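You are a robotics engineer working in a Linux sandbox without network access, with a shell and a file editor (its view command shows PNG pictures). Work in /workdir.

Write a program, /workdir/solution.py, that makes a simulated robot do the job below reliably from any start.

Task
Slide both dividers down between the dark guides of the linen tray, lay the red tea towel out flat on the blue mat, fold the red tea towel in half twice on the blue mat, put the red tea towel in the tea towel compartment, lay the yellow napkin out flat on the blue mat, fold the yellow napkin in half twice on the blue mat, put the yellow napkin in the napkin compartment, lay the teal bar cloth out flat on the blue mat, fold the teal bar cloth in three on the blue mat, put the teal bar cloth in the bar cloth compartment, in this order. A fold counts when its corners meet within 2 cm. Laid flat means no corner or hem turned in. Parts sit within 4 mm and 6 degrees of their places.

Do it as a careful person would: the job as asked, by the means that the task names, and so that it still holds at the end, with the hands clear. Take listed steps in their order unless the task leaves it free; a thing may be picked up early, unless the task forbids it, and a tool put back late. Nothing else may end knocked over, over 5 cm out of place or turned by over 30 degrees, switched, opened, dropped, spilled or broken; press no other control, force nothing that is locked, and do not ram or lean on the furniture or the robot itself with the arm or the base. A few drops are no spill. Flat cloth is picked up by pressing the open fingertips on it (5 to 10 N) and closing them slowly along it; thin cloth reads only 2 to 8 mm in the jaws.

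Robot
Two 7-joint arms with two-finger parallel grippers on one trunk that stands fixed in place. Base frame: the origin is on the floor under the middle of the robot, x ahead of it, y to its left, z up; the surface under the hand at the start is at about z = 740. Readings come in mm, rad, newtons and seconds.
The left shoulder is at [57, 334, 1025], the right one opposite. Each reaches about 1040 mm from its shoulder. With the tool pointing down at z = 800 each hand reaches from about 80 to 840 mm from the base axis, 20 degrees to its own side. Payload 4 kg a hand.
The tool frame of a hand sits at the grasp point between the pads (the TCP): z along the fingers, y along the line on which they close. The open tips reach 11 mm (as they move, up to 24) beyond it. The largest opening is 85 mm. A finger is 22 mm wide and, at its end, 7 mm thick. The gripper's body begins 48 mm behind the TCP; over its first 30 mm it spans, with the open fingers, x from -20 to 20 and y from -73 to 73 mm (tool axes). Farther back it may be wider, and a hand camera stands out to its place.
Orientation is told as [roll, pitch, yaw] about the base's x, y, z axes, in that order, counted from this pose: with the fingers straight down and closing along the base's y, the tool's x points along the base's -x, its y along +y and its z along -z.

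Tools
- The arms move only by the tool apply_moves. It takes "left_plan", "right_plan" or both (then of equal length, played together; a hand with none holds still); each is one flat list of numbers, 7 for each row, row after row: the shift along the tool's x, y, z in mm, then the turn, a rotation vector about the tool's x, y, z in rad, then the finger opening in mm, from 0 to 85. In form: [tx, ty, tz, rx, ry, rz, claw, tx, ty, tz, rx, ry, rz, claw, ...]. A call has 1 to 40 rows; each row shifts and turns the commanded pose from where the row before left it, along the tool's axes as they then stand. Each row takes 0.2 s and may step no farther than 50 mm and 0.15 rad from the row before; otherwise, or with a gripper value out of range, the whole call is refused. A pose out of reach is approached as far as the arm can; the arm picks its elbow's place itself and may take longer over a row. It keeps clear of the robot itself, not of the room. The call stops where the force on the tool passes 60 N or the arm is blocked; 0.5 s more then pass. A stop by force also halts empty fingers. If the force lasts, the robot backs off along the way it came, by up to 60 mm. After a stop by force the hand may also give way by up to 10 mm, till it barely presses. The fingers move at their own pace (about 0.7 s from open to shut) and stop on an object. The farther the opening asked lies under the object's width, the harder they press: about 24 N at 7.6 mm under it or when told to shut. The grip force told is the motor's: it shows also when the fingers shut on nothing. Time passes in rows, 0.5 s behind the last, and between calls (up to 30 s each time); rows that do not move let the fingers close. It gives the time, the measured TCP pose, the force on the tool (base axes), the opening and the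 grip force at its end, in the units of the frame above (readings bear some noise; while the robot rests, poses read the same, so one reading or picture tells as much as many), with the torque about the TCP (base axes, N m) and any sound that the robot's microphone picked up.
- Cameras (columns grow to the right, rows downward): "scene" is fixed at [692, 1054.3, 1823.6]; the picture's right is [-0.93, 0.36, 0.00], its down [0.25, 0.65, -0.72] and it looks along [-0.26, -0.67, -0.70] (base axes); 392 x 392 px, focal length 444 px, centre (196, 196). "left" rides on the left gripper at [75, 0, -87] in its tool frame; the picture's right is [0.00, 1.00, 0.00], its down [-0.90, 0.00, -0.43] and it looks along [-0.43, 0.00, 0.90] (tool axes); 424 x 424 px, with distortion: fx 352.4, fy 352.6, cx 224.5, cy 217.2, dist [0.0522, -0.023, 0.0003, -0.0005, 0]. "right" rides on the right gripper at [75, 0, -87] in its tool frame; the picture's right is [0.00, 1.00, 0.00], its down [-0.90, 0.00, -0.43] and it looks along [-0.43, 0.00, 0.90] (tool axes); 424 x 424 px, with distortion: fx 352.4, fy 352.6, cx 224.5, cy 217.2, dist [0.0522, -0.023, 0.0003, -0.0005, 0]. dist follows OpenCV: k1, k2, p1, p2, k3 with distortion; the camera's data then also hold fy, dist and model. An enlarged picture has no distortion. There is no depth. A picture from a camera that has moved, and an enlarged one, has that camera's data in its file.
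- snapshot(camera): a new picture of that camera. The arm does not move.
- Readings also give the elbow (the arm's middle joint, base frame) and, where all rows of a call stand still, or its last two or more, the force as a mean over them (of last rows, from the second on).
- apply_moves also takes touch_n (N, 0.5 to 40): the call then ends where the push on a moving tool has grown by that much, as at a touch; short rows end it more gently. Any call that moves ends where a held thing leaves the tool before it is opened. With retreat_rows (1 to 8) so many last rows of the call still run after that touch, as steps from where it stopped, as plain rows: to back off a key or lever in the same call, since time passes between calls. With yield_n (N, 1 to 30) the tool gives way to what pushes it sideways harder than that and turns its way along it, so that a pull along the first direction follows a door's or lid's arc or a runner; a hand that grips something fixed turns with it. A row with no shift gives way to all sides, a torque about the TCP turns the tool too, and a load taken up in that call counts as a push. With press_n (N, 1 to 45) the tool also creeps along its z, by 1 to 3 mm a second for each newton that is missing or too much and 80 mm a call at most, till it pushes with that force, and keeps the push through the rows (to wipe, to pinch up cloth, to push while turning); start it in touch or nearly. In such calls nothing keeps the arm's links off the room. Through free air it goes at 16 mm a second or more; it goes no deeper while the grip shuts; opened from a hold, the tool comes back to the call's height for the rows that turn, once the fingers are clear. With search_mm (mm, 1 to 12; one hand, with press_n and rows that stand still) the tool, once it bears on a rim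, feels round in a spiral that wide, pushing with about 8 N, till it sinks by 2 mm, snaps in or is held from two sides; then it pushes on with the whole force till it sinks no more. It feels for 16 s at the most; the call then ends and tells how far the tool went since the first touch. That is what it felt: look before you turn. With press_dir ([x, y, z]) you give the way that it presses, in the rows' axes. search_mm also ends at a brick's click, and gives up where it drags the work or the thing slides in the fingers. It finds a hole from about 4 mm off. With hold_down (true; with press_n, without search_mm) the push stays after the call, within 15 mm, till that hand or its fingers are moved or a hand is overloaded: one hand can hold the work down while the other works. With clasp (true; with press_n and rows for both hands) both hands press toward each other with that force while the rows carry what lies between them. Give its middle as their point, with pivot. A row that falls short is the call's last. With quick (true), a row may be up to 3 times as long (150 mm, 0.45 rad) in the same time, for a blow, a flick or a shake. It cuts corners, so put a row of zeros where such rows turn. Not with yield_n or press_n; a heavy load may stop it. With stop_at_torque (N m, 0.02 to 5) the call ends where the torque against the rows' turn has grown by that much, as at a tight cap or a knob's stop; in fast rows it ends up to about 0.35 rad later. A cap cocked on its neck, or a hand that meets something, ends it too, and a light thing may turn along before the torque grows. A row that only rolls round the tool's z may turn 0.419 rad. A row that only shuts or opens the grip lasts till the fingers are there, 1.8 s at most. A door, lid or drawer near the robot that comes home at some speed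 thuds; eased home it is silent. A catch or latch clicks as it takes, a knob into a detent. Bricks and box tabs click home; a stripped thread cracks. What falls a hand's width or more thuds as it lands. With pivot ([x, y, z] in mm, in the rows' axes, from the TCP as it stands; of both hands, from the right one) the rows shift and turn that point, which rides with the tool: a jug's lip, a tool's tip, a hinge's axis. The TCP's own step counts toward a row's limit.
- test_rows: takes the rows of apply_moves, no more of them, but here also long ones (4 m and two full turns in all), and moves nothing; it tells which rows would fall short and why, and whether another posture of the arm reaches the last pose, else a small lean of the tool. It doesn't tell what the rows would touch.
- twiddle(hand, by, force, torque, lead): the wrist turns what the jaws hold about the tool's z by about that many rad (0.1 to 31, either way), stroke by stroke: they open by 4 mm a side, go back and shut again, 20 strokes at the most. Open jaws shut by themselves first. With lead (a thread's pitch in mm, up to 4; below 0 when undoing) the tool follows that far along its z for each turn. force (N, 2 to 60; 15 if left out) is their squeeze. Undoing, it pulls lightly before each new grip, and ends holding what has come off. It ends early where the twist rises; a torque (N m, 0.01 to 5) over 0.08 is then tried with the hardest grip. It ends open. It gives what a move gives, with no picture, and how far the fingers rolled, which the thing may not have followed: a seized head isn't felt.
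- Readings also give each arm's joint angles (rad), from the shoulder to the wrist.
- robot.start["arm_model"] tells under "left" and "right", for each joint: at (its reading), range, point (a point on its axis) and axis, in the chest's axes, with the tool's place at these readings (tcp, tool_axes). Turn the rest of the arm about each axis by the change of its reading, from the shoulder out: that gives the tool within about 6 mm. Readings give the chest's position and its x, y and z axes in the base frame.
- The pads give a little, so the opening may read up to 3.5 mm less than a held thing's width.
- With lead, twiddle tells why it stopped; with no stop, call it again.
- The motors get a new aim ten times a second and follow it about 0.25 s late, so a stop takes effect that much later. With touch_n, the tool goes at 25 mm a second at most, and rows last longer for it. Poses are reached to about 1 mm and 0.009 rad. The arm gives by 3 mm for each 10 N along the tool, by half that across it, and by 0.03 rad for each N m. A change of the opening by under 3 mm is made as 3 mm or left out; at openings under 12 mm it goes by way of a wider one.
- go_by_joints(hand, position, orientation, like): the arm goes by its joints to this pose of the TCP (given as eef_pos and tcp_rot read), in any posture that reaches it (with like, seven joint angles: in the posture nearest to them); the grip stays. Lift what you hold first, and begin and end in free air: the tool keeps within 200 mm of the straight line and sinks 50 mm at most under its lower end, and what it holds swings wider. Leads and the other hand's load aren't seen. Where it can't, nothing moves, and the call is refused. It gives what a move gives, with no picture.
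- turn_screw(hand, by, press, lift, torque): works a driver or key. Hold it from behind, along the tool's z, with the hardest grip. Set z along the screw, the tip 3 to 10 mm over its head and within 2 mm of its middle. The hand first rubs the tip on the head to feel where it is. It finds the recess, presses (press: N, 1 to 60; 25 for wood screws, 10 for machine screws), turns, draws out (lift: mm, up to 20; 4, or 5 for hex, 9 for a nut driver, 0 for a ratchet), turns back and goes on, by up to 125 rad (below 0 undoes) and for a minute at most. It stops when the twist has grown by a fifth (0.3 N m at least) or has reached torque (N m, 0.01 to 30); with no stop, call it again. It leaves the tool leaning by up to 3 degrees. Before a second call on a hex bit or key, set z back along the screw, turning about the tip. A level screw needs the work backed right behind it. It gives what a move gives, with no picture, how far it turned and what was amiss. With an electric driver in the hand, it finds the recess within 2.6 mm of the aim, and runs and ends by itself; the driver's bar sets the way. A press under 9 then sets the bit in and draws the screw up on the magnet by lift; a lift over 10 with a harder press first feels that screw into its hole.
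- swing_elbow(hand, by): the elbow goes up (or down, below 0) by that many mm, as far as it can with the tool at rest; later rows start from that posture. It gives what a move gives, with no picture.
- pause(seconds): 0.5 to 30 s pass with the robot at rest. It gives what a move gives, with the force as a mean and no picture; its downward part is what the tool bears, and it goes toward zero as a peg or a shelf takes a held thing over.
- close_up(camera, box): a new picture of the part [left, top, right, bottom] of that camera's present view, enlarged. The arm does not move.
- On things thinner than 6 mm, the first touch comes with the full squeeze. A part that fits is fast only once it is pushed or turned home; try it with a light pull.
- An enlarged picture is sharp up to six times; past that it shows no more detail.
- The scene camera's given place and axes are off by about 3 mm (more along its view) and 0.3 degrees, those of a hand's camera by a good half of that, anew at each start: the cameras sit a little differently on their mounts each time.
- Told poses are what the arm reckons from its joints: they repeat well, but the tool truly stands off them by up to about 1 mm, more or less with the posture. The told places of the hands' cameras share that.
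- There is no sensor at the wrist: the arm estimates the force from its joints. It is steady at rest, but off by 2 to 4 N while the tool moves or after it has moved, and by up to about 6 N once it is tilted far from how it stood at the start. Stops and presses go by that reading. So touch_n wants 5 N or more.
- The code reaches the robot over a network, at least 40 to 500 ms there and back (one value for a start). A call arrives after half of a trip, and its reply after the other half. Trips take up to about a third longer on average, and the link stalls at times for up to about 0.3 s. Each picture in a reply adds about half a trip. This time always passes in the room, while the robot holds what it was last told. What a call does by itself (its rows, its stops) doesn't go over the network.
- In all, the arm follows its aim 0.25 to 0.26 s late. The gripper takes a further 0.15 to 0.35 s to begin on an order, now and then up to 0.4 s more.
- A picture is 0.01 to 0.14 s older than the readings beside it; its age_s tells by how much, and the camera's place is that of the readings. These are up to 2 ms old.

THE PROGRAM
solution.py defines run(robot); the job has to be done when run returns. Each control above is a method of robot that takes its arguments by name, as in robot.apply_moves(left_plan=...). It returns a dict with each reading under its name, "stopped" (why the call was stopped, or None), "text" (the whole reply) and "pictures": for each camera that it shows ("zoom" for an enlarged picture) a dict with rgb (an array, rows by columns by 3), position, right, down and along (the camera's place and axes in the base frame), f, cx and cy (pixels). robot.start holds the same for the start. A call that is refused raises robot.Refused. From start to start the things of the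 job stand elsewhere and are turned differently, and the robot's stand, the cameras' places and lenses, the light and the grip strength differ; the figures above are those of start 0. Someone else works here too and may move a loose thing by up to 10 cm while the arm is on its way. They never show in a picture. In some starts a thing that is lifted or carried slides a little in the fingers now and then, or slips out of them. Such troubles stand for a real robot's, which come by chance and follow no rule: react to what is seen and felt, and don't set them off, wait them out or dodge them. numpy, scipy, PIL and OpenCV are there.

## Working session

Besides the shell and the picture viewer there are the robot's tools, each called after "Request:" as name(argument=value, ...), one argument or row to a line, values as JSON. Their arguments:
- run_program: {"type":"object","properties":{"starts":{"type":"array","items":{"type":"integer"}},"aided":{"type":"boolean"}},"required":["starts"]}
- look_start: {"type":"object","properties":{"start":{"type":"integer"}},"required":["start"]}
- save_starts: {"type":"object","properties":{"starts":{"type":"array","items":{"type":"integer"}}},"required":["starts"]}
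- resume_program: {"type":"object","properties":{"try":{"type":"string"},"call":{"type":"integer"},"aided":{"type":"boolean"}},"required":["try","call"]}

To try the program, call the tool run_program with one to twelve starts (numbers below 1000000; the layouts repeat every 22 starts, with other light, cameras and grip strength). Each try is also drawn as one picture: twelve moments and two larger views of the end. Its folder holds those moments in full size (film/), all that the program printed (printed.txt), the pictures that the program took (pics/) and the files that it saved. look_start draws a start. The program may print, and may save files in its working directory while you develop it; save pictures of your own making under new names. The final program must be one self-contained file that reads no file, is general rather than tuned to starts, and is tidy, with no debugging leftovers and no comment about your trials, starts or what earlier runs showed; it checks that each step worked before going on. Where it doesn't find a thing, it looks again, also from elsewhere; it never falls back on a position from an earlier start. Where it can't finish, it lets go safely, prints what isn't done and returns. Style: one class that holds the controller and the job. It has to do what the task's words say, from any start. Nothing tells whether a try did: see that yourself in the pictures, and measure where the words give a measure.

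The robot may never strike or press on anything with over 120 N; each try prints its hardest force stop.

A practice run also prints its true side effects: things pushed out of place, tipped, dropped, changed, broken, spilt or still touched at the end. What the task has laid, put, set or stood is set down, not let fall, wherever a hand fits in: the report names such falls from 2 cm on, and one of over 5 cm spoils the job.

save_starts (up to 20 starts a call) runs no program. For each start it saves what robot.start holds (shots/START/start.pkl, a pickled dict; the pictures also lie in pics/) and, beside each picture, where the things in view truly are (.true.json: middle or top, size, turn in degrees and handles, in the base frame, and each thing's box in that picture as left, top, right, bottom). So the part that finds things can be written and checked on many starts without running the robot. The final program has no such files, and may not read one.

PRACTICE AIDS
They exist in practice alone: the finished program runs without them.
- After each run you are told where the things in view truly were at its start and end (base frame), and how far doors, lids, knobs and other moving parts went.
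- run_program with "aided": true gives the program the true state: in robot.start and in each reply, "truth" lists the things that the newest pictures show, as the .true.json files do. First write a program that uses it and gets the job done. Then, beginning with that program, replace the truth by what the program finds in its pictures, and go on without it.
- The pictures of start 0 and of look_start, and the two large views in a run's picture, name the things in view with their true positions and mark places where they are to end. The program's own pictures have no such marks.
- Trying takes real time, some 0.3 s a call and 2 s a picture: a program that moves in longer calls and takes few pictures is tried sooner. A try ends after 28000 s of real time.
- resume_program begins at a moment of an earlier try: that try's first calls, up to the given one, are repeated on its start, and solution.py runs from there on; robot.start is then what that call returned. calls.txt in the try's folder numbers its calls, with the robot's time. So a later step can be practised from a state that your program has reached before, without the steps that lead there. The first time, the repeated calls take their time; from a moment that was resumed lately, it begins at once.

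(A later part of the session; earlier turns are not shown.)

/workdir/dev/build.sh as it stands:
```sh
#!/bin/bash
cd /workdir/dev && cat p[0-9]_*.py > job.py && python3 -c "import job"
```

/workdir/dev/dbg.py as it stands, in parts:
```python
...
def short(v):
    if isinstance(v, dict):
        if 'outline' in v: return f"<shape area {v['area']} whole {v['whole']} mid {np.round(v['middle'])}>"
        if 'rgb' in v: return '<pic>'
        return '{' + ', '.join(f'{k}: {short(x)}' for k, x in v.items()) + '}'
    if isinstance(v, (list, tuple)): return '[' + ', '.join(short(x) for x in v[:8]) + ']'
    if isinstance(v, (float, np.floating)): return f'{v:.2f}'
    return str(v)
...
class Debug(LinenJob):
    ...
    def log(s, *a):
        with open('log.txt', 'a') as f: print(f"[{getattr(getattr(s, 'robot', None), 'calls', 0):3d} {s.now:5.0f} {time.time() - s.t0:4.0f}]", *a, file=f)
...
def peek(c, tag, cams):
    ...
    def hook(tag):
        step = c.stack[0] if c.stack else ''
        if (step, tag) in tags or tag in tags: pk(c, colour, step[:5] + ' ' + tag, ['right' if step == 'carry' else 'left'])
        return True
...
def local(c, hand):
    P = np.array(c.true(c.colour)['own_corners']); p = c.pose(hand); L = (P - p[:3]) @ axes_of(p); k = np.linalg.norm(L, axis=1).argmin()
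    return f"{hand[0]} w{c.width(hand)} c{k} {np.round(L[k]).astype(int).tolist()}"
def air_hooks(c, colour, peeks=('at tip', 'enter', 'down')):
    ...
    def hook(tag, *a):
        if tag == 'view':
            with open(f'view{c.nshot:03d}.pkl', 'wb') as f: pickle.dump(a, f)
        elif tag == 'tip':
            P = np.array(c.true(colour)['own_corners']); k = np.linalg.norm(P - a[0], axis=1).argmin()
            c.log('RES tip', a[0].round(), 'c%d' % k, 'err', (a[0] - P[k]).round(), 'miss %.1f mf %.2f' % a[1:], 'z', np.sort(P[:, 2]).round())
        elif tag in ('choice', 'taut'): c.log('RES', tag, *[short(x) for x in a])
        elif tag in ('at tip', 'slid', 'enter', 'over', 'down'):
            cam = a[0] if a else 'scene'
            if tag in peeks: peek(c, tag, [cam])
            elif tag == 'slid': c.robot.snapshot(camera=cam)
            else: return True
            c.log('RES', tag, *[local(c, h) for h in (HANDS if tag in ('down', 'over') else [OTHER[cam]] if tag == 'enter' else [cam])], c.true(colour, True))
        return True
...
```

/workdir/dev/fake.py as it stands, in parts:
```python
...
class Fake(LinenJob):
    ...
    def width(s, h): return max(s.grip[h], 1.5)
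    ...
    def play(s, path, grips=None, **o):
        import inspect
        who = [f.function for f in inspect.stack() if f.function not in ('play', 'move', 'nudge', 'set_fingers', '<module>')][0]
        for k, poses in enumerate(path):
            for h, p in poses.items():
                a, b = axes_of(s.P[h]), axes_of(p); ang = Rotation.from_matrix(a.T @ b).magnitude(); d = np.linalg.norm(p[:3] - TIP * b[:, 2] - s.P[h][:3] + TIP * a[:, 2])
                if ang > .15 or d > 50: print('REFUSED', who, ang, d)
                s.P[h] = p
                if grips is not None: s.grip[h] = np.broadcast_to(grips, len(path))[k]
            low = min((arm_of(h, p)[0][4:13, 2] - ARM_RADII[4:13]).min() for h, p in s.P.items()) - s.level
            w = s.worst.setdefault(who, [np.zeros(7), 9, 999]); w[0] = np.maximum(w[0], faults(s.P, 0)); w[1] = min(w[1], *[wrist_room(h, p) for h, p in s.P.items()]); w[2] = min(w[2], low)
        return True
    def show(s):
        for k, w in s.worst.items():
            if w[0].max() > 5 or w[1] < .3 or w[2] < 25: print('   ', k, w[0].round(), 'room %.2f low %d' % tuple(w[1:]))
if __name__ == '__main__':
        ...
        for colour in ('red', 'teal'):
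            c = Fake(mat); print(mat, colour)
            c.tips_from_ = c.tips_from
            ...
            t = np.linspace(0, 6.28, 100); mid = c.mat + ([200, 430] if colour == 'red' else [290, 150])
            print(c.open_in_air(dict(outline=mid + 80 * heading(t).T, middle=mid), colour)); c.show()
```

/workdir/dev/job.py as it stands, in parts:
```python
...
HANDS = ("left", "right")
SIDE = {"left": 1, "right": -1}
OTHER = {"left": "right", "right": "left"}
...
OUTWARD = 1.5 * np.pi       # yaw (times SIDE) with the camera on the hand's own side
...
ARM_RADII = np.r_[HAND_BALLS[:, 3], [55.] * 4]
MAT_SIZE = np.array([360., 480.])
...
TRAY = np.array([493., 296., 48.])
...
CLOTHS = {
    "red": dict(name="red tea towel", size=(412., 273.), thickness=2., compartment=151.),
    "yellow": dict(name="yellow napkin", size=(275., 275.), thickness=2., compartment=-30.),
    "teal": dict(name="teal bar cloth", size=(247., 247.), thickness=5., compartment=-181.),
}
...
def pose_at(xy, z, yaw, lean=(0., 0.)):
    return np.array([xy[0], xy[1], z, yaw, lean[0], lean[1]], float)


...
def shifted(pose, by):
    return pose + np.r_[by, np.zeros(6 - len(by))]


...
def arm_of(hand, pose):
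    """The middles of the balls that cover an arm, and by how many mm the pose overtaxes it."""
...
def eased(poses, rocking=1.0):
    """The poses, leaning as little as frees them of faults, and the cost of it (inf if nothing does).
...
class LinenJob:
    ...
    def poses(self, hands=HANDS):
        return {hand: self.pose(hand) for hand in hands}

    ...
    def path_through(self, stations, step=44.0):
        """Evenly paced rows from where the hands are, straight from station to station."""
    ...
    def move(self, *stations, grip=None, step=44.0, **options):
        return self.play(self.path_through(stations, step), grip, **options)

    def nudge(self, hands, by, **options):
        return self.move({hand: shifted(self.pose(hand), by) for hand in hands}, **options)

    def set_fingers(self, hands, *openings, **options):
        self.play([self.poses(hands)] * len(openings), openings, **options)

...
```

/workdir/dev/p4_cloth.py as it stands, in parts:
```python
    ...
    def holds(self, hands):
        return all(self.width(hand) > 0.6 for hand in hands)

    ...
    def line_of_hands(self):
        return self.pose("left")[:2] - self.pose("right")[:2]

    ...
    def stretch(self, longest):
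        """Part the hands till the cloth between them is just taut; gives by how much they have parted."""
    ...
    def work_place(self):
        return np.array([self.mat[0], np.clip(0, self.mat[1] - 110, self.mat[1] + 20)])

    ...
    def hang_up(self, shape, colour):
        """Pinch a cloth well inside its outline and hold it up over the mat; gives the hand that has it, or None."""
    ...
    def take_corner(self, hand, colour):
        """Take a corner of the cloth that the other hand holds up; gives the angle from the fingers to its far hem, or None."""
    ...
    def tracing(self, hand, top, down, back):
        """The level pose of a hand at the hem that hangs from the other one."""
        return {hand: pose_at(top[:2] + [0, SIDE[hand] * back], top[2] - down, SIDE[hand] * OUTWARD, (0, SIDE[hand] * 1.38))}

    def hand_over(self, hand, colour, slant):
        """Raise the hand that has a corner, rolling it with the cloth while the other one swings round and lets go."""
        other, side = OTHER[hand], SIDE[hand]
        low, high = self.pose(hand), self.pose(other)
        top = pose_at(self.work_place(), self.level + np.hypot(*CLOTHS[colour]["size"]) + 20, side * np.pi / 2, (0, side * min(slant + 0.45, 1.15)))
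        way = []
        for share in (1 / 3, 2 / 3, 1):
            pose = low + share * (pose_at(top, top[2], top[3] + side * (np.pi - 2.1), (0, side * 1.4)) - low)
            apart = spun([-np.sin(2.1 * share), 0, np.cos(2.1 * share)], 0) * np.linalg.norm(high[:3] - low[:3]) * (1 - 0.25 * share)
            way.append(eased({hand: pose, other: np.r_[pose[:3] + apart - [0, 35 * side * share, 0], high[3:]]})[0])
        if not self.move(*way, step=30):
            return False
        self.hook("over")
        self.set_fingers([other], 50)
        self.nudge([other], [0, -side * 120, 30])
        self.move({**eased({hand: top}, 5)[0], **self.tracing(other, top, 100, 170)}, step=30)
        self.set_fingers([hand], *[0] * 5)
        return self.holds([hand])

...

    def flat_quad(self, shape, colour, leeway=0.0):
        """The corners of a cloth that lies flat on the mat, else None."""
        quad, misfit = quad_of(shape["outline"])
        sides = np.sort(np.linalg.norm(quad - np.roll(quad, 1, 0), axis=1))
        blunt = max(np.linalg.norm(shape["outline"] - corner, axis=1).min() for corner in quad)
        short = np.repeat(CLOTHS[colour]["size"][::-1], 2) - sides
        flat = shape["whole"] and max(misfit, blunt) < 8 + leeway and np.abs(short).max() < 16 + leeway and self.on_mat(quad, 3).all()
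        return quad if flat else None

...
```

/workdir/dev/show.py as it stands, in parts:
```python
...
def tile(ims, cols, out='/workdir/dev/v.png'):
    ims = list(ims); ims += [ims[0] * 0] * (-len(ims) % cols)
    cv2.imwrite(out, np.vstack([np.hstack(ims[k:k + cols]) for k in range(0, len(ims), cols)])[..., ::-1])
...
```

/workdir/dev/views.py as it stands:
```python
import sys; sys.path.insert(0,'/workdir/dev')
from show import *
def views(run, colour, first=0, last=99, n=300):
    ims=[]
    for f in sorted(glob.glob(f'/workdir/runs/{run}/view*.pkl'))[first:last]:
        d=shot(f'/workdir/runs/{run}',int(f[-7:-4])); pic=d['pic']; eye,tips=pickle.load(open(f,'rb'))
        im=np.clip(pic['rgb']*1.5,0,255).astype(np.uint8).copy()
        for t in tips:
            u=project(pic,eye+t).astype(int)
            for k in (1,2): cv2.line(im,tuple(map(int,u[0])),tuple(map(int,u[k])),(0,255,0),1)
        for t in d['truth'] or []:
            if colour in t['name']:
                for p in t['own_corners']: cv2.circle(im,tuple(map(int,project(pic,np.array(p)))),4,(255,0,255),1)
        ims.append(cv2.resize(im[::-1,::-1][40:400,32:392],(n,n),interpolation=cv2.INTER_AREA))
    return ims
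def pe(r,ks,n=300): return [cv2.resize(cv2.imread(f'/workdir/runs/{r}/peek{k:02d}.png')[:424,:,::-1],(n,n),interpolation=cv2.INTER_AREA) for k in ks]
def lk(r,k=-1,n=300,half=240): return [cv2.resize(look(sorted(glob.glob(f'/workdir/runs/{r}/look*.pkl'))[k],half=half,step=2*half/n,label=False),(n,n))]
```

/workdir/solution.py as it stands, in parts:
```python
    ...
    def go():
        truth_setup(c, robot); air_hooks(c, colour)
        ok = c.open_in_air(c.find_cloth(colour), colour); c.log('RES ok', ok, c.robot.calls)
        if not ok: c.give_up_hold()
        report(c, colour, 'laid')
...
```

```bash
cd /workdir && python3 - <<'P'
import re
f='dev/p4_cloth.py'; s=open(f).read()
a=s.index('    def hand_over('); b=s.index('    def flat_quad(')
new='''    def presenting(self, hand, colour, lean):
        """The pose from which a hand lets a cloth hang by its corner, with a hem toward the other hand."""
        z = self.level + np.hypot(*CLOTHS[colour]["size"]) + 20
        return eased({hand: pose_at(self.work_place(), z, SIDE[hand] * np.pi / 2, (0, SIDE[hand] * min(lean, 1.2)))}, 5)[0]

    def hand_over(self, hand, colour):
        """Raise the hand that has a corner, rolling it with the cloth while the other one swings round and lets go."""
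        other, side = OTHER[hand], SIDE[hand]
        low, high, top = self.pose(hand), self.pose(other), self.presenting(hand, colour, 0)[hand]
        way = []
        for share in (1 / 3, 2 / 3, 1):
            pose = low + share * (pose_at(top, top[2], top[3] + side * (np.pi - 2.1), (0, side * 1.4)) - low)
            apart = np.array([-np.sin(2.1 * share), 0, np.cos(2.1 * share)]) * np.linalg.norm(high[:3] - low[:3]) * (1 - 0.25 * share)
            way.append(eased({hand: pose, other: np.r_[pose[:3] + apart - [0, 35 * side * share, 0], high[3:]]})[0])
        if not self.move(*way, step=30):
            return False
        self.set_fingers([other], 50)
        self.nudge([other], [0, -side * 120, 30])
        return self.holds([hand])

    def trace_hem(self, hand, colour, lengths, held, lean):
        """Run loose jaws down the hem from the other hand, which has `held` of it, and take the next corner.

        Whether the hem is still between the pads is felt by shutting them.  They back away from it till they
        lose it, and so learn where to take it near its edge.  Gives which of the lengths it has, or None."""
        holder, thickness = OTHER[hand], CLOTHS[colour]["thickness"]
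        self.set_fingers([hand], 40)
        self.move({**self.presenting(holder, colour, lean), **self.tracing(hand, self.presenting(holder, colour, 0)[holder], 100, 170)}, step=30)
        self.set_fingers([holder], *[0] * 5)
        top = self.pose(holder)

        def at(along, back):
            return self.tracing(hand, top, np.sqrt(along ** 2 - back ** 2), back)

        def slide(*stations):
            path = [self.poses([hand])] + self.path_through(stations, 16)
            self.play(path + path[-1:] * 2, [thickness + 7] * (len(path) + 1) + [0])
            self.hook("slid", hand)
            return self.holds([hand])

        def slide_from_top(end, back):
            self.move(self.tracing(hand, top, top[2] - self.pose(hand)[2], 150), self.tracing(hand, top, 36, 90), grip=40)
            self.move(at(36, -6), step=20)
            self.hook("enter", hand)
            return slide(at(end - 90, min(back, 0)), at(end, back))

        def single():
            return self.width(hand) < thickness + 0.15

        length, end, back = lengths[0], lengths[0] - held - 20, 0
        if not (self.holds([holder]) and slide_from_top(end, back) and single()):
            return None
        if lengths[-1] > length and slide(at(end + lengths[-1] - length, 20)):
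            length, end, back = lengths[-1], end + lengths[-1] - length, 20
        if self.holds([hand]) or slide_from_top(end, back):
            while back < 110 and slide(at(end - 50, back), at(end, back + 10)):
                back += 10
        return length if any(slide_from_top(end, back - margin) for margin in (7, 18)) and single() else None

    def lay_out(self, tracer, colour):
        """Draw the hem between the hands level and taut, trail the cloth down on the mat and let go.

        The hands tilt forward, so that the hem falls away from the cloth."""
        holder, now, (width, depth) = OTHER[tracer], self.poses(), CLOTHS[colour]["size"]
        span, room = np.linalg.norm(now[holder][:3] - now[tracer][:3]), max(MAT_SIZE[1] - width - 40, 0) / 2
        end = self.mat + [depth / 2 - 28, np.clip(60 - self.mat[1], 0, room)]

        def station(to_go, z, span, tilt, lean=0.95, swing=np.pi / 2):
            half, middle = span / 2 * np.array([0, SIDE[holder] * np.sin(swing), np.cos(swing)]), end - [to_go, 0]
            return eased({
                holder: shifted(pose_at(middle, self.level + z, SIDE[holder] * (np.pi + tilt * lean) / 2, (0.9 * tilt, SIDE[holder] * lean)), half),
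                tracer: shifted(pose_at(middle, self.level + z, SIDE[tracer] * OUTWARD, (tilt, SIDE[tracer] * 0.88 * (np.pi / 2 - swing))), -half)})[0]

        height = (now[holder][2] + now[tracer][2]) / 2 - self.level
        if not self.move(station(depth / 2, height + 10, span - 6, 0.3, swing=0.8), station(depth - 10, depth + 25, span - 3, 0.5), step=30):
            return False
        span = np.linalg.norm(self.line_of_hands() + self.stretch(width - 10)) - 1
        self.hook("taut", span)
        if not (self.holds(HANDS) and self.move(station(depth - 10, depth, span, 0.5), station(depth / 2, depth / 2, span, 0.6),
                                                station(0, 18, span, 0.7, 0.65), step=30)):
            return False
        self.hook("down")
        self.set_fingers(HANDS, 20)
        self.move(station(-40, 18, span, 0.5, 0.55), station(-45, 80, span, 0.3, 0.5), step=20)
        return True

    def open_in_air(self, shape, colour):
        """Take a cloth up, get hold of both ends of a long hem and lay it down by these."""
        holder = self.hang_up(shape, colour)
        if holder is None:
            return False
        for _ in range(3):
            slant = self.take_corner(OTHER[holder], colour)
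            if slant is not None or not self.holds([holder]):
                break
        if slant is None:
            return False
        lengths, held = sorted(set(CLOTHS[colour]["size"])), 26
        while True:
            holder = OTHER[holder]
            if not self.hand_over(holder, colour):
                return False
            for lean in (0.6, 0.95, 0.25):
                length = self.trace_hem(OTHER[holder], colour, lengths, held, slant + lean)
                if length is not None or not self.holds([holder]):
                    break
            if length is None or not self.holds(HANDS):
                return False
            if length == lengths[-1]:
                return self.lay_out(OTHER[holder], colour)
            lengths, held, slant = lengths[1:], 22, 0

'''
s=s[:a]+new+s[b:]; open(f,'w').write(s)
f='dev/fake.py'; s=open(f).read()
s=s.replace("w = s.worst.setdefault(who, [np.zeros(7), 9, 999]);","w = s.worst.setdefault(who, [np.zeros(7), 9, 999, 999]); w[3] = min(w[3], (np.linalg.norm(np.maximum(np.abs(arm_of('right', s.P['right'])[0] - s.tray[:3]) - TRAY / 2, 0), axis=1) - ARM_RADII).min());")
s=s.replace("or w[2] < 25: print('   ', k, w[0].round(), 'room %.2f low %d'","or w[2] < 20 or w[3] < 25: print('   ', k, w[0].round(), 'room %.2f low %d tray %d'")
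s=s.replace("            c = Fake(mat); print(mat, colour)","            c = Fake(mat); print(mat, colour); c.width = lambda h: max(c.grip[h], 1.5)")
s=s.replace("c.show()","c.show(); c.worst = {}\n            for tr in HANDS:\n                top = c.presenting(OTHER[tr], colour, .6); c.P.update(top); c.P.update(c.tracing(tr, top[OTHER[tr]], CLOTHS[colour]['size'][0] - 50, 40)); c.lay_out(tr, colour); print('  tracer', tr); c.show(); c.worst = {}")
open(f,'w').write(s)
f='dev/dbg.py'; s=open(f).read()
s=s.replace("            elif tag == 'slid': c.robot.snapshot(camera=cam)\n","            elif tag == 'slid':\n                c.log('RES slid', c.width(cam), round(c.pose(cam)[1] - c.pose(OTHER[cam])[1])); return True\n")
s=s.replace("        elif tag in ('choice', 'taut'): c.log('RES', tag, *[short(x) for x in a])","        elif tag == 'choice': c.log('RES', tag, *[short(x) for x in a])\n        elif tag == 'taut': peek(c, tag, HANDS); c.log('RES taut', short(a[0]), *[local(c, h) for h in HANDS])")
open(f,'w').write(s)
P
dev/build.sh && python3 dev/fake.py
```

```text
[440, 10] red
True
    lay_out [0. 0. 0. 0. 0. 0. 0.] room 1.25 low 16 tray -5
  tracer left
    lay_out [0. 0. 0. 0. 0. 0. 0.] room 1.25 low 16 tray -5
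  tracer right
    lay_out [0. 0. 0. 0. 0. 0. 0.] room 1.14 low 16 tray 42
[440, 10] teal
True
    lay_out [0. 0. 0. 0. 0. 0. 0.] room 1.16 low 16 tray 80
  tracer left
    lay_out [0. 0. 0. 0. 0. 0. 0.] room 1.16 low 16 tray 80
  tracer right
    lay_out [0. 0. 0. 0. 0. 0. 0.] room 0.94 low 16 tray 75
[440, -90] red
True
    lay_out [0. 0. 0. 0. 0. 0. 0.] room 1.04 low 16 tray -5
  tracer left
    lay_out [0. 0. 0. 0. 0. 0. 0.] room 1.04 low 16 tray -5
  tracer right
    lay_out [0. 0. 0. 0. 0. 0. 0.] room 1.37 low 16 tray 41
[440, -90] teal
True
    travel [0. 6. 0. 0. 0. 0. 0.] room 1.76 low 119 tray 250
    lay_out [0. 0. 0. 0. 0. 0. 0.] room 1.05 low 16 tray 117
  tracer left
    lay_out [0. 0. 0. 0. 0. 0. 0.] room 1.05 low 16 tray 117
  tracer right
    lay_out [0. 0. 0. 0. 0. 0. 0.] room 1.03 low 16 tray 120
[440, 210] red
True
    take_corner [0. 0. 0. 0. 0. 0. 0.] room 0.82 low 61 tray 17
    lay_out [0. 0. 0. 0. 0. 0. 0.] room 1.68 low 16 tray -8
  tracer left
    lay_out [0. 0. 0. 0. 0. 0. 0.] room 1.68 low 16 tray -8
  tracer right
    lay_out [0. 0. 9. 0. 0. 0. 0.] room 0.82 low 29 tray 41
    stretch [0. 0. 6. 0. 0. 0. 0.] room 0.82 low 295 tray 245
[440, 210] teal
True
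    take_corner [0. 0. 0. 0. 0. 0. 0.] room 0.82 low 61 tray 17
    lay_out [0. 0. 0. 0. 0. 0. 0.] room 1.51 low 16 tray 43
  tracer left
    lay_out [0. 0. 0. 0. 0. 0. 0.] room 1.51 low 16 tray 43
  tracer right
    lay_out [0. 0. 0. 0. 0. 0. 0.] room 0.73 low 16 tray 67
[490, -140] red
True
    turn_holder [ 0.  0.  0.  0.  0. 23.  0.] room 0.56 low 102 tray 56
    take_corner [ 0.  0.  0.  0.  0. 23.  0.] room 0.56 low 61 tray 37
    lay_out [0. 0. 0. 0. 0. 3. 0.] room 1.00 low 30 tray 6
  tracer left
    lay_out [0. 0. 0. 0. 0. 2. 0.] room 1.00 low 30 tray 6
  tracer right
    lay_out [0. 0. 0. 0. 0. 0. 0.] room 1.51 low 19 tray 51
[490, -140] teal
True
    turn_holder [ 0.  0.  0.  0.  0. 23.  0.] room 0.56 low 102 tray 56
    take_corner [ 0.  0.  0.  0.  0. 23.  0.] room 0.56 low 61 tray 37
    lay_out [0. 0. 0. 0. 0. 0. 0.] room 1.02 low 16 tray 117
  tracer left
    lay_out [0. 0. 0. 0. 0. 0. 0.] room 1.02 low 16 tray 117
  tracer right
    lay_out [0. 0. 0. 0. 0. 0. 0.] room 1.17 low 16 tray 120
```

```bash
cd /workdir && sed -i 's/station(0, 18, span, 0.7, 0.65)/station(0, 18, span, 0.7, 0.42)/; s/station(-40, 18, span, 0.5, 0.55), station(-45, 80, span, 0.3, 0.5)/station(-40, 18, span, 0.5, 0.35), station(-45, 80, span, 0.3, 0.35)/; s/station(depth \/ 2, depth \/ 2, span, 0.6),/station(depth \/ 2, depth \/ 2, span, 0.6, 0.8),/' dev/p4_cloth.py && dev/build.sh && python3 dev/fake.py | grep -A1 -E "red|tracer left" | grep -v "^--" | head -40
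```

```text
[440, 10] red
True
  tracer left
    lay_out [0. 0. 0. 0. 0. 0. 0.] room 1.25 low 26 tray 16
  tracer left
  tracer right
[440, -90] red
True
  tracer left
    lay_out [0. 0. 0. 0. 0. 0. 0.] room 1.04 low 26 tray 16
  tracer left
  tracer right
[440, 210] red
True
  tracer left
    lay_out [0. 0. 0. 0. 0. 0. 0.] room 1.68 low 27 tray 10
  tracer left
  tracer right
[490, -140] red
True
  tracer left
    lay_out [0. 0. 0. 0. 0. 2. 0.] room 1.00 low 36 tray 2
  tracer left
  tracer right
```

Request:
run_program(
  starts=[60,61,63,64,66,67,69,70],
  aided=true,
)

```text
start 60: the program ran to its end; ended at 194 s after 108 calls; force stops 0; side effects: none; picture: runs/055_start60/film.png
truly, at the start (base frame, mm): bamboo divider middle [720.0, -78.0, 766.0], turned -80.0 degrees; bamboo divider middle [769.0, -69.0, 766.0], turned -80.0 degrees; red tea towel middle [630.0, 439.0, 759.0], its own corners [[723.0, 472.0, 741.0], [761.0, 417.0, 748.0], [679.0, 350.0, 741.0], [534.0, 508.0, 741.0]], 24% lying open; blue mat top [440.0, 10.0, 742.0], turned -90.0 degrees; tea towel compartment top [676.0, -410.0, 748.0], turned -90.0 degrees; yellow napkin middle [354.0, 381.0, 757.0], its own corners [[361.0, 462.0, 741.0], [305.0, 335.0, 741.0], [363.0, 280.0, 774.0], [408.0, 455.0, 741.0]], 27% lying open; napkin compartment top [495.0, -410.0, 748.0], turned -90.0 degrees; teal bar cloth middle [737.0, 159.0, 763.0], its own corners [[810.0, 166.0, 743.0], [731.0, 94.0, 745.0], [802.0, 140.0, 779.0], [681.0, 274.0, 743.0]], 27% lying open; bar cloth compartment top [344.0, -410.0, 748.0], turned -90.0 degrees; bamboo linen tray middle [525.0, -410.0, 764.0], turned -90.0 degrees
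truly, at the end (base frame, mm): bamboo divider middle [720.0, -78.0, 766.0], turned -80.0 degrees; bamboo divider middle [769.0, -69.0, 766.0], turned -80.0 degrees; red tea towel middle [369.0, 13.0, 749.0], its own corners [[224.0, 28.0, 657.0], [347.0, 0.0, 743.0], [458.0, 55.0, 749.0], [422.0, 75.0, 743.0]], 31% lying open; blue mat top [440.0, 10.0, 742.0], turned -90.0 degrees; tea towel compartment top [676.0, -410.0, 748.0], turned -90.0 degrees; yellow napkin middle [354.0, 381.0, 757.0], its own corners [[361.0, 462.0, 741.0], [305.0, 335.0, 741.0], [363.0, 280.0, 774.0], [408.0, 455.0, 741.0]], 27% lying open; napkin compartment top [495.0, -410.0, 748.0], turned -90.0 degrees; teal bar cloth middle [737.0, 159.0, 763.0], its own corners [[810.0, 166.0, 743.0], [731.0, 94.0, 745.0], [802.0, 140.0, 779.0], [681.0, 274.0, 743.0]], 27% lying open; bar cloth compartment top [344.0, -410.0, 748.0], turned -90.0 degrees

start 61: the program ran to its end; ended at 250 s after 99 calls; force stops 0; side effects: none; picture: runs/055_start61/film.png
truly, at the start (base frame, mm): bamboo divider middle [713.0, -191.0, 766.0], turned -100.0 degrees; bamboo divider middle [762.0, -200.0, 766.0], turned -100.0 degrees; red tea towel middle [695.0, 307.0, 759.0], its own corners [[778.0, 350.0, 741.0], [807.0, 301.0, 741.0], [755.0, 241.0, 741.0], [577.0, 350.0, 741.0]], 22% lying open; blue mat top [440.0, -90.0, 742.0], turned -90.0 degrees; tea towel compartment top [676.0, -510.0, 748.0], turned -90.0 degrees; yellow napkin middle [428.0, 329.0, 755.0], its own corners [[377.0, 406.0, 741.0], [394.0, 280.0, 742.0], [504.0, 213.0, 742.0], [450.0, 450.0, 742.0]], 37% lying open; napkin compartment top [495.0, -510.0, 748.0], turned -90.0 degrees; teal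 bar cloth middle [732.0, 77.0, 763.0], its own corners [[790.0, 98.0, 743.0], [723.0, 20.0, 743.0], [797.0, 73.0, 754.0], [692.0, 189.0, 746.0]], 26% lying open; bar cloth compartment top [344.0, -510.0, 748.0], turned -90.0 degrees; bamboo linen tray middle [525.0, -510.0, 764.0], turned -90.0 degrees; divider rest middle [737.0, -195.0, 750.0], turned -100.0 degrees
truly, at the end (base frame, mm): bamboo divider middle [713.0, -191.0, 766.0], turned -100.0 degrees; bamboo divider middle [762.0, -200.0, 766.0], turned -100.0 degrees; red tea towel middle [695.0, 307.0, 759.0], its own corners [[778.0, 350.0, 741.0], [807.0, 301.0, 741.0], [755.0, 241.0, 741.0], [577.0, 350.0, 741.0]], 22% lying open; blue mat top [440.0, -90.0, 742.0], turned -90.0 degrees; tea towel compartment top [676.0, -510.0, 748.0], turned -90.0 degrees; yellow napkin middle [501.0, 12.0, 745.0], its own corners [[536.0, 126.0, 743.0], [586.0, -104.0, 772.0], [357.0, -95.0, 743.0], [411.0, 175.0, 741.0]], 75% lying open; napkin compartment top [495.0, -510.0, 748.0], turned -90.0 degrees; teal bar cloth middle [732.0, 77.0, 763.0], its own corners [[790.0, 98.0, 743.0], [723.0, 20.0, 743.0], [797.0, 73.0, 754.0], [692.0, 189.0, 746.0]], 26% lying open; bar cloth compartment top [344.0, -510.0, 748.0], turned -90.0 degrees

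start 63: the program ran to its end; ended at 216 s after 85 calls; force stops 0; side effects: none; picture: runs/055_start63/film.png
truly, at the start (base frame, mm): bamboo divider middle [652.0, -52.0, 766.0], turned -97.0 degrees; bamboo divider middle [701.0, -58.0, 766.0], turned -97.0 degrees; red tea towel middle [604.0, 455.0, 758.0], its own corners [[697.0, 488.0, 741.0], [721.0, 436.0, 744.0], [644.0, 395.0, 748.0], [477.0, 509.0, 741.0]], 23% lying open; blue mat top [390.0, 10.0, 742.0], turned -90.0 degrees; tea towel compartment top [626.0, -410.0, 748.0], turned -90.0 degrees; yellow napkin middle [326.0, 436.0, 758.0], its own corners [[318.0, 515.0, 741.0], [278.0, 405.0, 742.0], [304.0, 337.0, 742.0], [399.0, 526.0, 742.0]], 30% lying open; napkin compartment top [445.0, -410.0, 748.0], turned -90.0 degrees; teal bar cloth middle [719.0, 178.0, 763.0], its own corners [[791.0, 170.0, 744.0], [694.0, 100.0, 745.0], [762.0, 143.0, 773.0], [674.0, 292.0, 743.0]], 30% lying open; bar cloth compartment top [294.0, -410.0, 748.0], turned -90.0 degrees; divider rest middle [677.0, -55.0, 750.0], turned -97.0 degrees; bamboo linen tray middle [475.0, -410.0, 764.0], turned -90.0 degrees
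truly, at the end (base frame, mm): bamboo divider middle [652.0, -52.0, 766.0], turned -97.0 degrees; bamboo divider middle [701.0, -58.0, 766.0], turned -97.0 degrees; red tea towel middle [415.0, 1.0, 744.0], its own corners [[316.0, -222.0, 744.0], [553.0, -147.0, 763.0], [453.0, 212.0, 745.0], [260.0, 191.0, 744.0]], 85% lying open; blue mat top [390.0, 10.0, 742.0], turned -90.0 degrees; tea towel compartment top [626.0, -410.0, 748.0], turned -90.0 degrees; yellow napkin middle [326.0, 436.0, 758.0], its own corners [[318.0, 515.0, 741.0], [278.0, 405.0, 742.0], [304.0, 337.0, 742.0], [399.0, 526.0, 742.0]], 30% lying open; napkin compartment top [445.0, -410.0, 748.0], turned -90.0 degrees; teal bar cloth middle [719.0, 178.0, 763.0], its own corners [[791.0, 170.0, 744.0], [694.0, 100.0, 745.0], [762.0, 143.0, 773.0], [674.0, 292.0, 743.0]], 30% lying open; bar cloth compartment top [294.0, -410.0, 748.0], turned -90.0 degrees

start 64: the program ran to its end; ended at 182 s after 82 calls; force stops 0; side effects: none; picture: runs/055_start64/film.png
truly, at the start (base frame, mm): bamboo divider middle [722.0, -53.0, 766.0], turned -66.0 degrees; bamboo divider middle [768.0, -33.0, 766.0], turned -66.0 degrees; red tea towel middle [632.0, 439.0, 759.0], its own corners [[719.0, 463.0, 741.0], [743.0, 404.0, 741.0], [679.0, 342.0, 741.0], [538.0, 476.0, 763.0]], 23% lying open; blue mat top [440.0, 10.0, 742.0], turned -90.0 degrees; tea towel compartment top [676.0, -410.0, 748.0], turned -90.0 degrees; yellow napkin middle [354.0, 432.0, 756.0], its own corners [[344.0, 520.0, 741.0], [296.0, 396.0, 742.0], [372.0, 316.0, 759.0], [412.0, 474.0, 741.0]], 33% lying open; napkin compartment top [495.0, -410.0, 748.0], turned -90.0 degrees; teal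 bar cloth middle [711.0, 174.0, 763.0], its own corners [[775.0, 189.0, 743.0], [706.0, 115.0, 743.0], [775.0, 168.0, 782.0], [655.0, 276.0, 743.0]], 26% lying open; bar cloth compartment top [344.0, -410.0, 748.0], turned -90.0 degrees; bamboo linen tray middle [525.0, -410.0, 764.0], turned -90.0 degrees
truly, at the end (base frame, mm): bamboo divider middle [722.0, -53.0, 766.0], turned -66.0 degrees; bamboo divider middle [768.0, -33.0, 766.0], turned -66.0 degrees; red tea towel middle [632.0, 439.0, 759.0], its own corners [[719.0, 463.0, 741.0], [743.0, 404.0, 741.0], [679.0, 342.0, 741.0], [538.0, 476.0, 763.0]], 23% lying open; blue mat top [440.0, 10.0, 742.0], turned -90.0 degrees; tea towel compartment top [676.0, -410.0, 748.0], turned -90.0 degrees; yellow napkin middle [467.0, 49.0, 743.0], its own corners [[596.0, 183.0, 743.0], [321.0, 175.0, 744.0], [347.0, -97.0, 749.0], [611.0, -68.0, 743.0]], 95% lying open; napkin compartment top [495.0, -410.0, 748.0], turned -90.0 degrees; teal bar cloth middle [711.0, 174.0, 763.0], its own corners [[775.0, 189.0, 743.0], [706.0, 115.0, 743.0], [775.0, 168.0, 782.0], [655.0, 276.0, 743.0]], 26% lying open; bar cloth compartment top [344.0, -410.0, 748.0], turned -90.0 degrees

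start 66: the program ran to its end; ended at 561 s after 151 calls; force stops 0; side effects: none; picture: runs/055_start66/film.png
truly, at the start (base frame, mm): bamboo divider middle [712.0, -68.0, 766.0], turned -89.0 degrees; bamboo divider middle [762.0, -67.0, 766.0], turned -89.0 degrees; red tea towel middle [656.0, 425.0, 757.0], its own corners [[727.0, 494.0, 741.0], [773.0, 451.0, 748.0], [735.0, 358.0, 741.0], [573.0, 442.0, 745.0]], 23% lying open; blue mat top [440.0, 10.0, 742.0], turned -90.0 degrees; tea towel compartment top [676.0, -410.0, 748.0], turned -90.0 degrees; yellow napkin middle [392.0, 437.0, 756.0], its own corners [[359.0, 529.0, 741.0], [352.0, 403.0, 742.0], [441.0, 320.0, 741.0], [436.0, 550.0, 741.0]], 37% lying open; napkin compartment top [495.0, -410.0, 748.0], turned -90.0 degrees; teal bar cloth middle [699.0, 153.0, 764.0], its own corners [[766.0, 145.0, 744.0], [678.0, 99.0, 745.0], [760.0, 136.0, 763.0], [671.0, 265.0, 743.0]], 26% lying open; bar cloth compartment top [344.0, -410.0, 748.0], turned -90.0 degrees; divider rest middle [737.0, -68.0, 750.0], turned -89.0 degrees; bamboo linen tray middle [525.0, -410.0, 764.0], turned -90.0 degrees
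truly, at the end (base frame, mm): bamboo divider middle [712.0, -68.0, 766.0], turned -89.0 degrees; bamboo divider middle [762.0, -67.0, 766.0], turned -89.0 degrees; red tea towel middle [476.0, 41.0, 745.0], its own corners [[339.0, 242.0, 743.0], [548.0, 195.0, 762.0], [534.0, -153.0, 745.0], [359.0, -171.0, 743.0]], 79% lying open; blue mat top [440.0, 10.0, 742.0], turned -90.0 degrees; tea towel compartment top [676.0, -410.0, 748.0], turned -90.0 degrees; yellow napkin middle [392.0, 437.0, 756.0], its own corners [[359.0, 529.0, 741.0], [352.0, 403.0, 742.0], [441.0, 320.0, 741.0], [436.0, 550.0, 741.0]], 37% lying open; napkin compartment top [495.0, -410.0, 748.0], turned -90.0 degrees; teal bar cloth middle [699.0, 153.0, 764.0], its own corners [[766.0, 145.0, 744.0], [678.0, 99.0, 745.0], [760.0, 136.0, 763.0], [671.0, 265.0, 743.0]], 26% lying open; bar cloth compartment top [344.0, -410.0, 748.0], turned -90.0 degrees

start 67: the program ran to its end; ended at 192 s after 86 calls; force stops 0; side effects: none; picture: runs/055_start67/film.png
truly, at the start (base frame, mm): bamboo divider middle [743.0, -114.0, 766.0], turned -101.0 degrees; bamboo divider middle [792.0, -124.0, 766.0], turned -101.0 degrees; red tea towel middle [656.0, 362.0, 758.0], its own corners [[732.0, 419.0, 741.0], [763.0, 350.0, 741.0], [724.0, 280.0, 741.0], [620.0, 453.0, 742.0]], 23% lying open; blue mat top [490.0, -40.0, 742.0], turned -90.0 degrees; tea towel compartment top [726.0, -460.0, 748.0], turned -90.0 degrees; yellow napkin middle [430.0, 330.0, 755.0], its own corners [[402.0, 426.0, 741.0], [385.0, 292.0, 743.0], [434.0, 267.0, 758.0], [477.0, 432.0, 741.0]], 33% lying open; napkin compartment top [545.0, -460.0, 748.0], turned -90.0 degrees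; teal bar cloth middle [764.0, 107.0, 762.0], its own corners [[835.0, 109.0, 744.0], [753.0, 18.0, 746.0], [820.0, 66.0, 760.0], [694.0, 223.0, 746.0]], 27% lying open; bar cloth compartment top [394.0, -460.0, 748.0], turned -90.0 degrees; bamboo linen tray middle [575.0, -460.0, 764.0], turned -90.0 degrees
truly, at the end (base frame, mm): bamboo divider middle [743.0, -114.0, 766.0], turned -101.0 degrees; bamboo divider middle [792.0, -124.0, 766.0], turned -101.0 degrees; red tea towel middle [656.0, 362.0, 758.0], its own corners [[732.0, 419.0, 741.0], [763.0, 350.0, 741.0], [724.0, 280.0, 741.0], [620.0, 453.0, 742.0]], 23% lying open; blue mat top [490.0, -40.0, 742.0], turned -90.0 degrees; tea towel compartment top [726.0, -460.0, 748.0], turned -90.0 degrees; yellow napkin middle [568.0, 26.0, 748.0], its own corners [[625.0, -47.0, 743.0], [526.0, 21.0, 747.0], [610.0, 218.0, 749.0], [412.0, 29.0, 748.0]], 55% lying open; napkin compartment top [545.0, -460.0, 748.0], turned -90.0 degrees; teal bar cloth middle [764.0, 107.0, 762.0], its own corners [[835.0, 109.0, 744.0], [753.0, 18.0, 746.0], [820.0, 66.0, 760.0], [694.0, 223.0, 746.0]], 27% lying open; bar cloth compartment top [394.0, -460.0, 748.0], turned -90.0 degrees; divider rest middle [768.0, -119.0, 750.0], turned -101.0 degrees

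start 69: the program ran to its end; ended at 471 s after 154 calls; force stops 0; side effects: none; picture: runs/055_start69/film.png
truly, at the start (base frame, mm): bamboo divider middle [692.0, -176.0, 766.0], turned -81.0 degrees; bamboo divider middle [742.0, -168.0, 766.0], turned -81.0 degrees; red tea towel middle [682.0, 337.0, 759.0], its own corners [[765.0, 388.0, 741.0], [808.0, 345.0, 741.0], [750.0, 287.0, 741.0], [547.0, 354.0, 741.0]], 26% lying open; blue mat top [440.0, -90.0, 742.0], turned -90.0 degrees; tea towel compartment top [676.0, -510.0, 748.0], turned -90.0 degrees; yellow napkin middle [405.0, 322.0, 756.0], its own corners [[330.0, 390.0, 741.0], [383.0, 275.0, 743.0], [509.0, 236.0, 741.0], [401.0, 430.0, 742.0]], 36% lying open; napkin compartment top [495.0, -510.0, 748.0], turned -90.0 degrees; teal bar cloth middle [761.0, 68.0, 761.0], its own corners [[820.0, 80.0, 750.0], [759.0, -16.0, 745.0], [827.0, 65.0, 754.0], [681.0, 166.0, 743.0]], 25% lying open; divider rest middle [717.0, -172.0, 750.0], turned -81.0 degrees; bamboo linen tray middle [525.0, -510.0, 764.0], turned -90.0 degrees
truly, at the end (base frame, mm): bamboo divider middle [692.0, -176.0, 766.0], turned -81.0 degrees; bamboo divider middle [742.0, -168.0, 766.0], turned -81.0 degrees; red tea towel middle [459.0, -75.0, 743.0], its own corners [[598.0, 129.0, 743.0], [324.0, 129.0, 743.0], [321.0, -285.0, 743.0], [598.0, -276.0, 745.0]], 99% lying open; blue mat top [440.0, -90.0, 742.0], turned -90.0 degrees; tea towel compartment top [676.0, -510.0, 748.0], turned -90.0 degrees; yellow napkin middle [405.0, 322.0, 756.0], its own corners [[330.0, 390.0, 741.0], [383.0, 275.0, 743.0], [509.0, 236.0, 741.0], [401.0, 430.0, 742.0]], 36% lying open;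 napkin compartment top [495.0, -510.0, 748.0], turned -90.0 degrees; teal bar cloth middle [761.0, 68.0, 761.0], its own corners [[820.0, 80.0, 750.0], [759.0, -16.0, 745.0], [827.0, 65.0, 754.0], [681.0, 166.0, 743.0]], 25% lying open; bar cloth compartment top [344.0, -510.0, 748.0], turned -90.0 degrees; divider rest middle [717.0, -172.0, 750.0], turned -81.0 degrees

start 70: the program ran to its end; ended at 287 s after 116 calls; force stops 0; side effects: none; picture: runs/055_start70/film.png
truly, at the start (base frame, mm): bamboo divider middle [699.0, -155.0, 766.0], turned -109.0 degrees; bamboo divider middle [747.0, -171.0, 766.0], turned -109.0 degrees; red tea towel middle [635.0, 327.0, 758.0], its own corners [[724.0, 353.0, 741.0], [736.0, 281.0, 741.0], [690.0, 246.0, 743.0], [520.0, 373.0, 741.0]], 23% lying open; blue mat top [440.0, -90.0, 742.0], turned -90.0 degrees; tea towel compartment top [676.0, -510.0, 748.0], turned -90.0 degrees; yellow napkin middle [360.0, 354.0, 754.0], its own corners [[301.0, 429.0, 741.0], [333.0, 314.0, 742.0], [389.0, 319.0, 777.0], [365.0, 485.0, 741.0]], 38% lying open; napkin compartment top [495.0, -510.0, 748.0], turned -90.0 degrees; teal bar cloth middle [730.0, 55.0, 764.0], its own corners [[795.0, 49.0, 744.0], [712.0, 0.0, 745.0], [790.0, 42.0, 764.0], [703.0, 166.0, 744.0]], 25% lying open; bar cloth compartment top [344.0, -510.0, 748.0], turned -90.0 degrees; bamboo linen tray middle [525.0, -510.0, 764.0], turned -90.0 degrees; divider rest middle [723.0, -163.0, 750.0], turned -109.0 degrees
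truly, at the end (base frame, mm): bamboo divider middle [699.0, -155.0, 766.0], turned -109.0 degrees; bamboo divider middle [747.0, -171.0, 766.0], turned -109.0 degrees; red tea towel middle [635.0, 327.0, 758.0], its own corners [[724.0, 353.0, 741.0], [736.0, 281.0, 741.0], [690.0, 246.0, 743.0], [520.0, 373.0, 741.0]], 23% lying open; blue mat top [440.0, -90.0, 742.0], turned -90.0 degrees; tea towel compartment top [676.0, -510.0, 748.0], turned -90.0 degrees; yellow napkin middle [477.0, 29.0, 748.0], its own corners [[565.0, 114.0, 743.0], [573.0, -128.0, 747.0], [559.0, 131.0, 745.0], [298.0, 96.0, 754.0]], 47% lying open; napkin compartment top [495.0, -510.0, 748.0], turned -90.0 degrees; teal bar cloth middle [730.0, 55.0, 764.0], its own corners [[795.0, 49.0, 744.0], [712.0, 0.0, 745.0], [790.0, 42.0, 764.0], [703.0, 166.0, 744.0]], 25% lying open; bar cloth compartment top [344.0, -510.0, 748.0], turned -90.0 degrees
```

```bash
cd /workdir && cat > dev/air_res.sh <<'E'
#!/bin/bash
cd /workdir; for r in runs/$1_*; do echo == $r; grep -E 'RES|EXC|stopp|REFUS|reach|\] < (take_corner|trace_hem|lay_out)|\] > (give_up|trace_hem|hang_up)' $r/log.txt | grep -v -e "was asked" -e "RES tip" -e "touch_n" | sed -E 's/ \(0\.[0-9]+, [0-9.]+, \[\[.*//; s/^\[ *([0-9]+) +[0-9]+ +[0-9]+\]/\1/; s/> hang_up.*/> hang_up/; s/\[[0-9., ]+\] [0-9]+ ([0-9.-]+)$/\1/' | cut -c1-${2:-200} | awk '/RES slid/{printf "%s@%s ", $4, $5; next} {print}' | sed 's/ RES / /' ; done
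E
chmod +x dev/air_res.sh; dev/air_res.sh 055
```

```text
== runs/055_start60
22 > hang_up
49 choice 1.08 2.62
54 at tip r w46.4 c0 [11, 4, 32]
91 choice 1.35 0.17
96 at tip r w45.9 c0 [15, 1, -16]
97 < take_corner 0.37
98     . apply 20  l[ 150   30 1241] w1.9 F[ 1.6 -0.1  0.1] j[-0.3  0.2 -2.1  1.4  0.4  1.8  1.3] r[ 441  -20 1118] w1.6 F[-1.3  1.1 -3.3] j[-0.8  1.  -1.4  1.9 -0.7  0.6  0.2] left hand out of reach,
98 ok False 98
98 > give_up_hold
108 laid [[224, 28, 657], [347, 0, 743], [458, 55, 749], [422, 75, 743]] top 779.0 open 0.31 236.0
== runs/055_start61
27 > hang_up
58 choice 1.40 0.79
63 at tip r w46.4 c1 [37, 3, 1]
64 < take_corner 0.58
67 > trace_hem left yellow 1.18
74 enter r w1.6 c1 [31, 10, -3]
2.0@2 2.0@10 2.0@20 2.0@30 2.0@40 2.0@50 2.0@59 2.0@70 2.0@80 0.0@91 87 enter r w1.6 c1 [28, 9, 1]
2.0@73 88 < trace_hem 275.00
92 taut 225.07 l w2.0 c0 [26, 11, 18] r w1.6 c1 [31, -5, 3]
94 down l w2.0 c0 [27, 0, 19] r w1.6 c1 [30, -9, 0]
96 < lay_out True
96 ok True 96
99 laid [[536, 126, 743], [586, -104, 772], [357, -95, 743], [411, 175, 741]] top 772.0 open 0.75 shear -3.8
== runs/055_start63
22 > hang_up
45 choice 1.01 1.45
50 at tip r w46.4 c1 [22, -1, -16]
51 < take_corner 0.75
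54 > trace_hem left red 1.35
60 enter r w1.7 c1 [20, 1, -16]
1.7@0 1.7@20 1.7@29 1.7@39 1.7@50 1.7@59 1.7@70 2.1@79 1.7@89 0.0@100 73 enter r w1.7 c1 [20, 2, -17]
1.7@83 74 < trace_hem 412.00
78 taut 345.00 l w1.7 c2 [20, 1, -29] r w1.7 c1 [21, 2, -17]
80 down l w1.7 c2 [20, 1, -28] r w1.7 c1 [20, 2, -17]
82 < lay_out True
82 ok True 82
85 laid [[316, -222, 744], [553, -147, 763], [453, 212, 745], [260, 191, 744]] top 763.0 open 0.85 shear 0.9
== runs/055_start64
22 > hang_up
45 choice 1.05 4.51
50 at tip r w46.5 c3 [19, 1, -16]
51 < take_corner 0.46
54 > trace_hem left yellow 1.06
60 enter r w1.5 c3 [12, 0, -16]
2.0@0 1.5@10 1.5@20 1.5@30 1.5@40 1.5@50 0.0@60 70 enter r w1.5 c3 [13, 0, -16]
1.5@43 71 < trace_hem 275.00
75 taut 208.41 l w1.5 c0 [8, 0, -39] r w1.5 c3 [12, 0, -17]
77 down l w1.5 c0 [9, 0, -39] r w1.5 c3 [12, 0, -17]
79 < lay_out True
79 ok True 79
82 laid [[596, 183, 743], [321, 175, 744], [347, -97, 749], [611, -68, 743]] top 757.0 open 0.95 shear 0.4
== runs/055_start66
22 > hang_up
45 choice 0.71 1.54
50 at tip r w46.4 c0 [16, 5, -28]
51 < take_corner 0.08
54 > trace_hem left red 0.68
60 enter r w1.5 c0 [14, 0, -30]
2.5@0 61 > trace_hem left red 1.03
67 enter r w1.5 c0 [13, 1, -30]
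2.5@0 68 > trace_hem left red 0.33
74 enter r w1.5 c0 [14, 0, -29]
2.1@-1 0.0@21 79 enter r w1.5 c0 [14, 0, -29]
1.5@0 1.5@10 1.5@20 2.1@30 2.1@40 2.1@50 1.5@60 2.1@71 2.1@80 0.0@90 92 enter r w1.5 c0 [14, 0, -29]
2.1@73 93 < trace_hem 273.00
96 > trace_hem right red 0.60
102 enter l w2.1 c1 [13, 1, -20]
2.1@-1 1.5@-10 2.1@-20 2.1@-30 2.1@-40 2.1@-50 2.1@-60 2.1@-70 2.5@-80 2.5@-89 2.1@-100 2.5@-110 117 enter l w2.1 c1 [13, 1, -20]
2.5@-102 118 > trace_hem right red 0.95
124 enter l w2.1 c1 [14, 0, -21]
2.1@-2 2.1@-10 2.1@-20 2.1@-30 2.1@-40 2.1@-50 2.1@-60 2.1@-69 2.1@-80 2.1@-90 2.1@-100 2.1@-111 139 enter l w2.1 c1 [14, 1, -21]
1.1@-104 140 < trace_hem 412.00
144 taut 391.55 l w2.1 c1 [14, 0, -22] r w1.1 c2 [-26, 16, -1]
146 down l w2.1 c1 [14, 1, -21] r w1.1 c2 [-22, 4, 15]
148 < lay_out True
148 ok True 148
151 laid [[339, 242, 743], [548, 195, 762], [534, -153, 745], [359, -171, 743]] top 763.0 open 0.79 shear 0.2
== runs/055_start67
27 > hang_up
50 choice 1.18 0.63
55 at tip r w46.5 c0 [25, -16, 14]
56 < take_corner 0.75
59 > trace_hem left yellow 1.35
66 enter r w2.1 c0 [-6, 15, 5]
2.1@0 2.1@10 2.1@20 1.2@29 0.0@40 74 enter r w2.1 c0 [-1, 10, 28]
1.6@23 75 < trace_hem 275.00
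79 taut 234.45 l w1.6 c2 [59, 46, -10] r w2.1 c0 [20, 4, 24]
81 down l w1.6 c2 [72, 3, 4] r w2.1 c0 [24, -3, 4]
83 < lay_out True
83 ok True 83
86 laid [[625, -47, 743], [526, 21, 747], [610, 218, 749], [412, 29, 748]] top 773.0 open 0.55 [120. 114. 214. 114.]
== runs/055_start69
27 > hang_up
58 choice 1.24 2.51
63 at tip r w45.8 c1 [26, 6, -16]
64 < take_corner 0.70
67 > trace_hem left red 1.30
73 enter r w2.1 c1 [24, -2, -17]
2.1@0 0.0@21 78 enter r w2.1 c1 [24, -2, -17]
1.8@0 1.8@10 2.1@20 1.8@29 1.8@40 2.1@50 2.1@60 0.0@70 89 enter r w2.1 c1 [24, -2, -17]
2.1@53 90 < trace_hem 273.00
93 > trace_hem right red 0.60
99 enter l w1.8 c0 [14, 0, -27]
2.1@-1 2.1@-11 2.1@-20 2.1@-31 2.1@-40 2.1@-50 2.1@-60 2.1@-70 2.1@-81 1.8@-90 1.0@-101 0.0@-110 114 enter l w1.8 c0 [15, 0, -27]
2.4@-95 115 > trace_hem right red 0.95
121 enter l w1.8 c0 [14, 0, -27]
3.1@1 122 > trace_hem right red 0.25
128 enter l w2.1 c0 [15, 0, -27]
1.8@-1 2.1@-10 2.1@-20 2.1@-31 2.1@-40 2.1@-50 2.1@-60 2.1@-70 2.1@-80 1.8@-90 0.0@-100 142 enter l w2.1 c0 [15, 0, -27]
2.1@-85 143 < trace_hem 412.00
147 taut 368.08 l w2.1 c0 [15, 0, -27] r w2.1 c3 [12, 3, -48]
149 down l w2.1 c0 [15, 0, -27] r w2.1 c3 [11, 3, -48]
151 < lay_out True
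151 ok True 151
154 laid [[598, 129, 743], [324, 129, 743], [321, -285, 743], [598, -276, 745]] top 750.0 open 0.99 shear -0.6
== runs/055_start70
22 > hang_up
61 choice 1.54 -0.01
66 at tip r w46.5 c1 [23, 0, 10]
67 < take_corner 0.59
70 > trace_hem left yellow 1.19
77 enter r w2.1 c1 [20, 2, 1]
2.1@1 2.1@10 2.1@19 2.1@30 2.1@39 0.0@51 86 enter r w2.1 c1 [19, 2, 0]
87     . apply 16  l[440 -32 982] w8.4 F[-0.6  2.3  0.5] j[-0.4  0.9 -0.8  2.1 -1.4  0.7 -0.4] stopped in row 11 (left hand): the held thing left the tool; the commanded pose is now the measured one
8.4@13 87 > trace_hem left yellow 1.54
93 enter r w2.1 c1 [19, 1, 0]
2.1@0 2.1@10 2.1@20 2.1@29 2.1@41 2.1@50 0.9@60 0.0@70 104 enter r w2.1 c1 [19, 1, 1]
2.1@54 105 < trace_hem 275.00
109 taut 218.88 l w2.1 c0 [14, 0, -6] r w2.1 c1 [20, 1, 1]
111 down l w2.1 c0 [15, 0, -6] r w2.1 c1 [19, 1, 1]
113 < lay_out True
113 ok True 113
116 laid [[565, 114, 743], [573, -128, 747], [559, 131, 745], [298, 96, 754]] top 770.0 open 0.47 [ 18. 242.  18. 263.]
```

```bash
cd /workdir && cat >> dev/views.py <<'E'
def last_lay(r, n=240):
    P=sorted(glob.glob(f'/workdir/runs/{r}/peek*.png')); im=[cv2.imread(f)[...,::-1] for f in P[-3:]]
    R=lambda a: cv2.resize(a,(n,n),interpolation=cv2.INTER_AREA)
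    return [R(im[0]),R(im[1][:424]),R(im[1][424:]),R(im[2])]+lk(r,n=n)
E
python3 - <<'P'
import sys; sys.path.insert(0,'dev')
from views import *
tile(sum([last_lay(f'055_start{s}',260) for s in (63,64,66,69,70)],[]),5)
P
```

```text
(no output)
```

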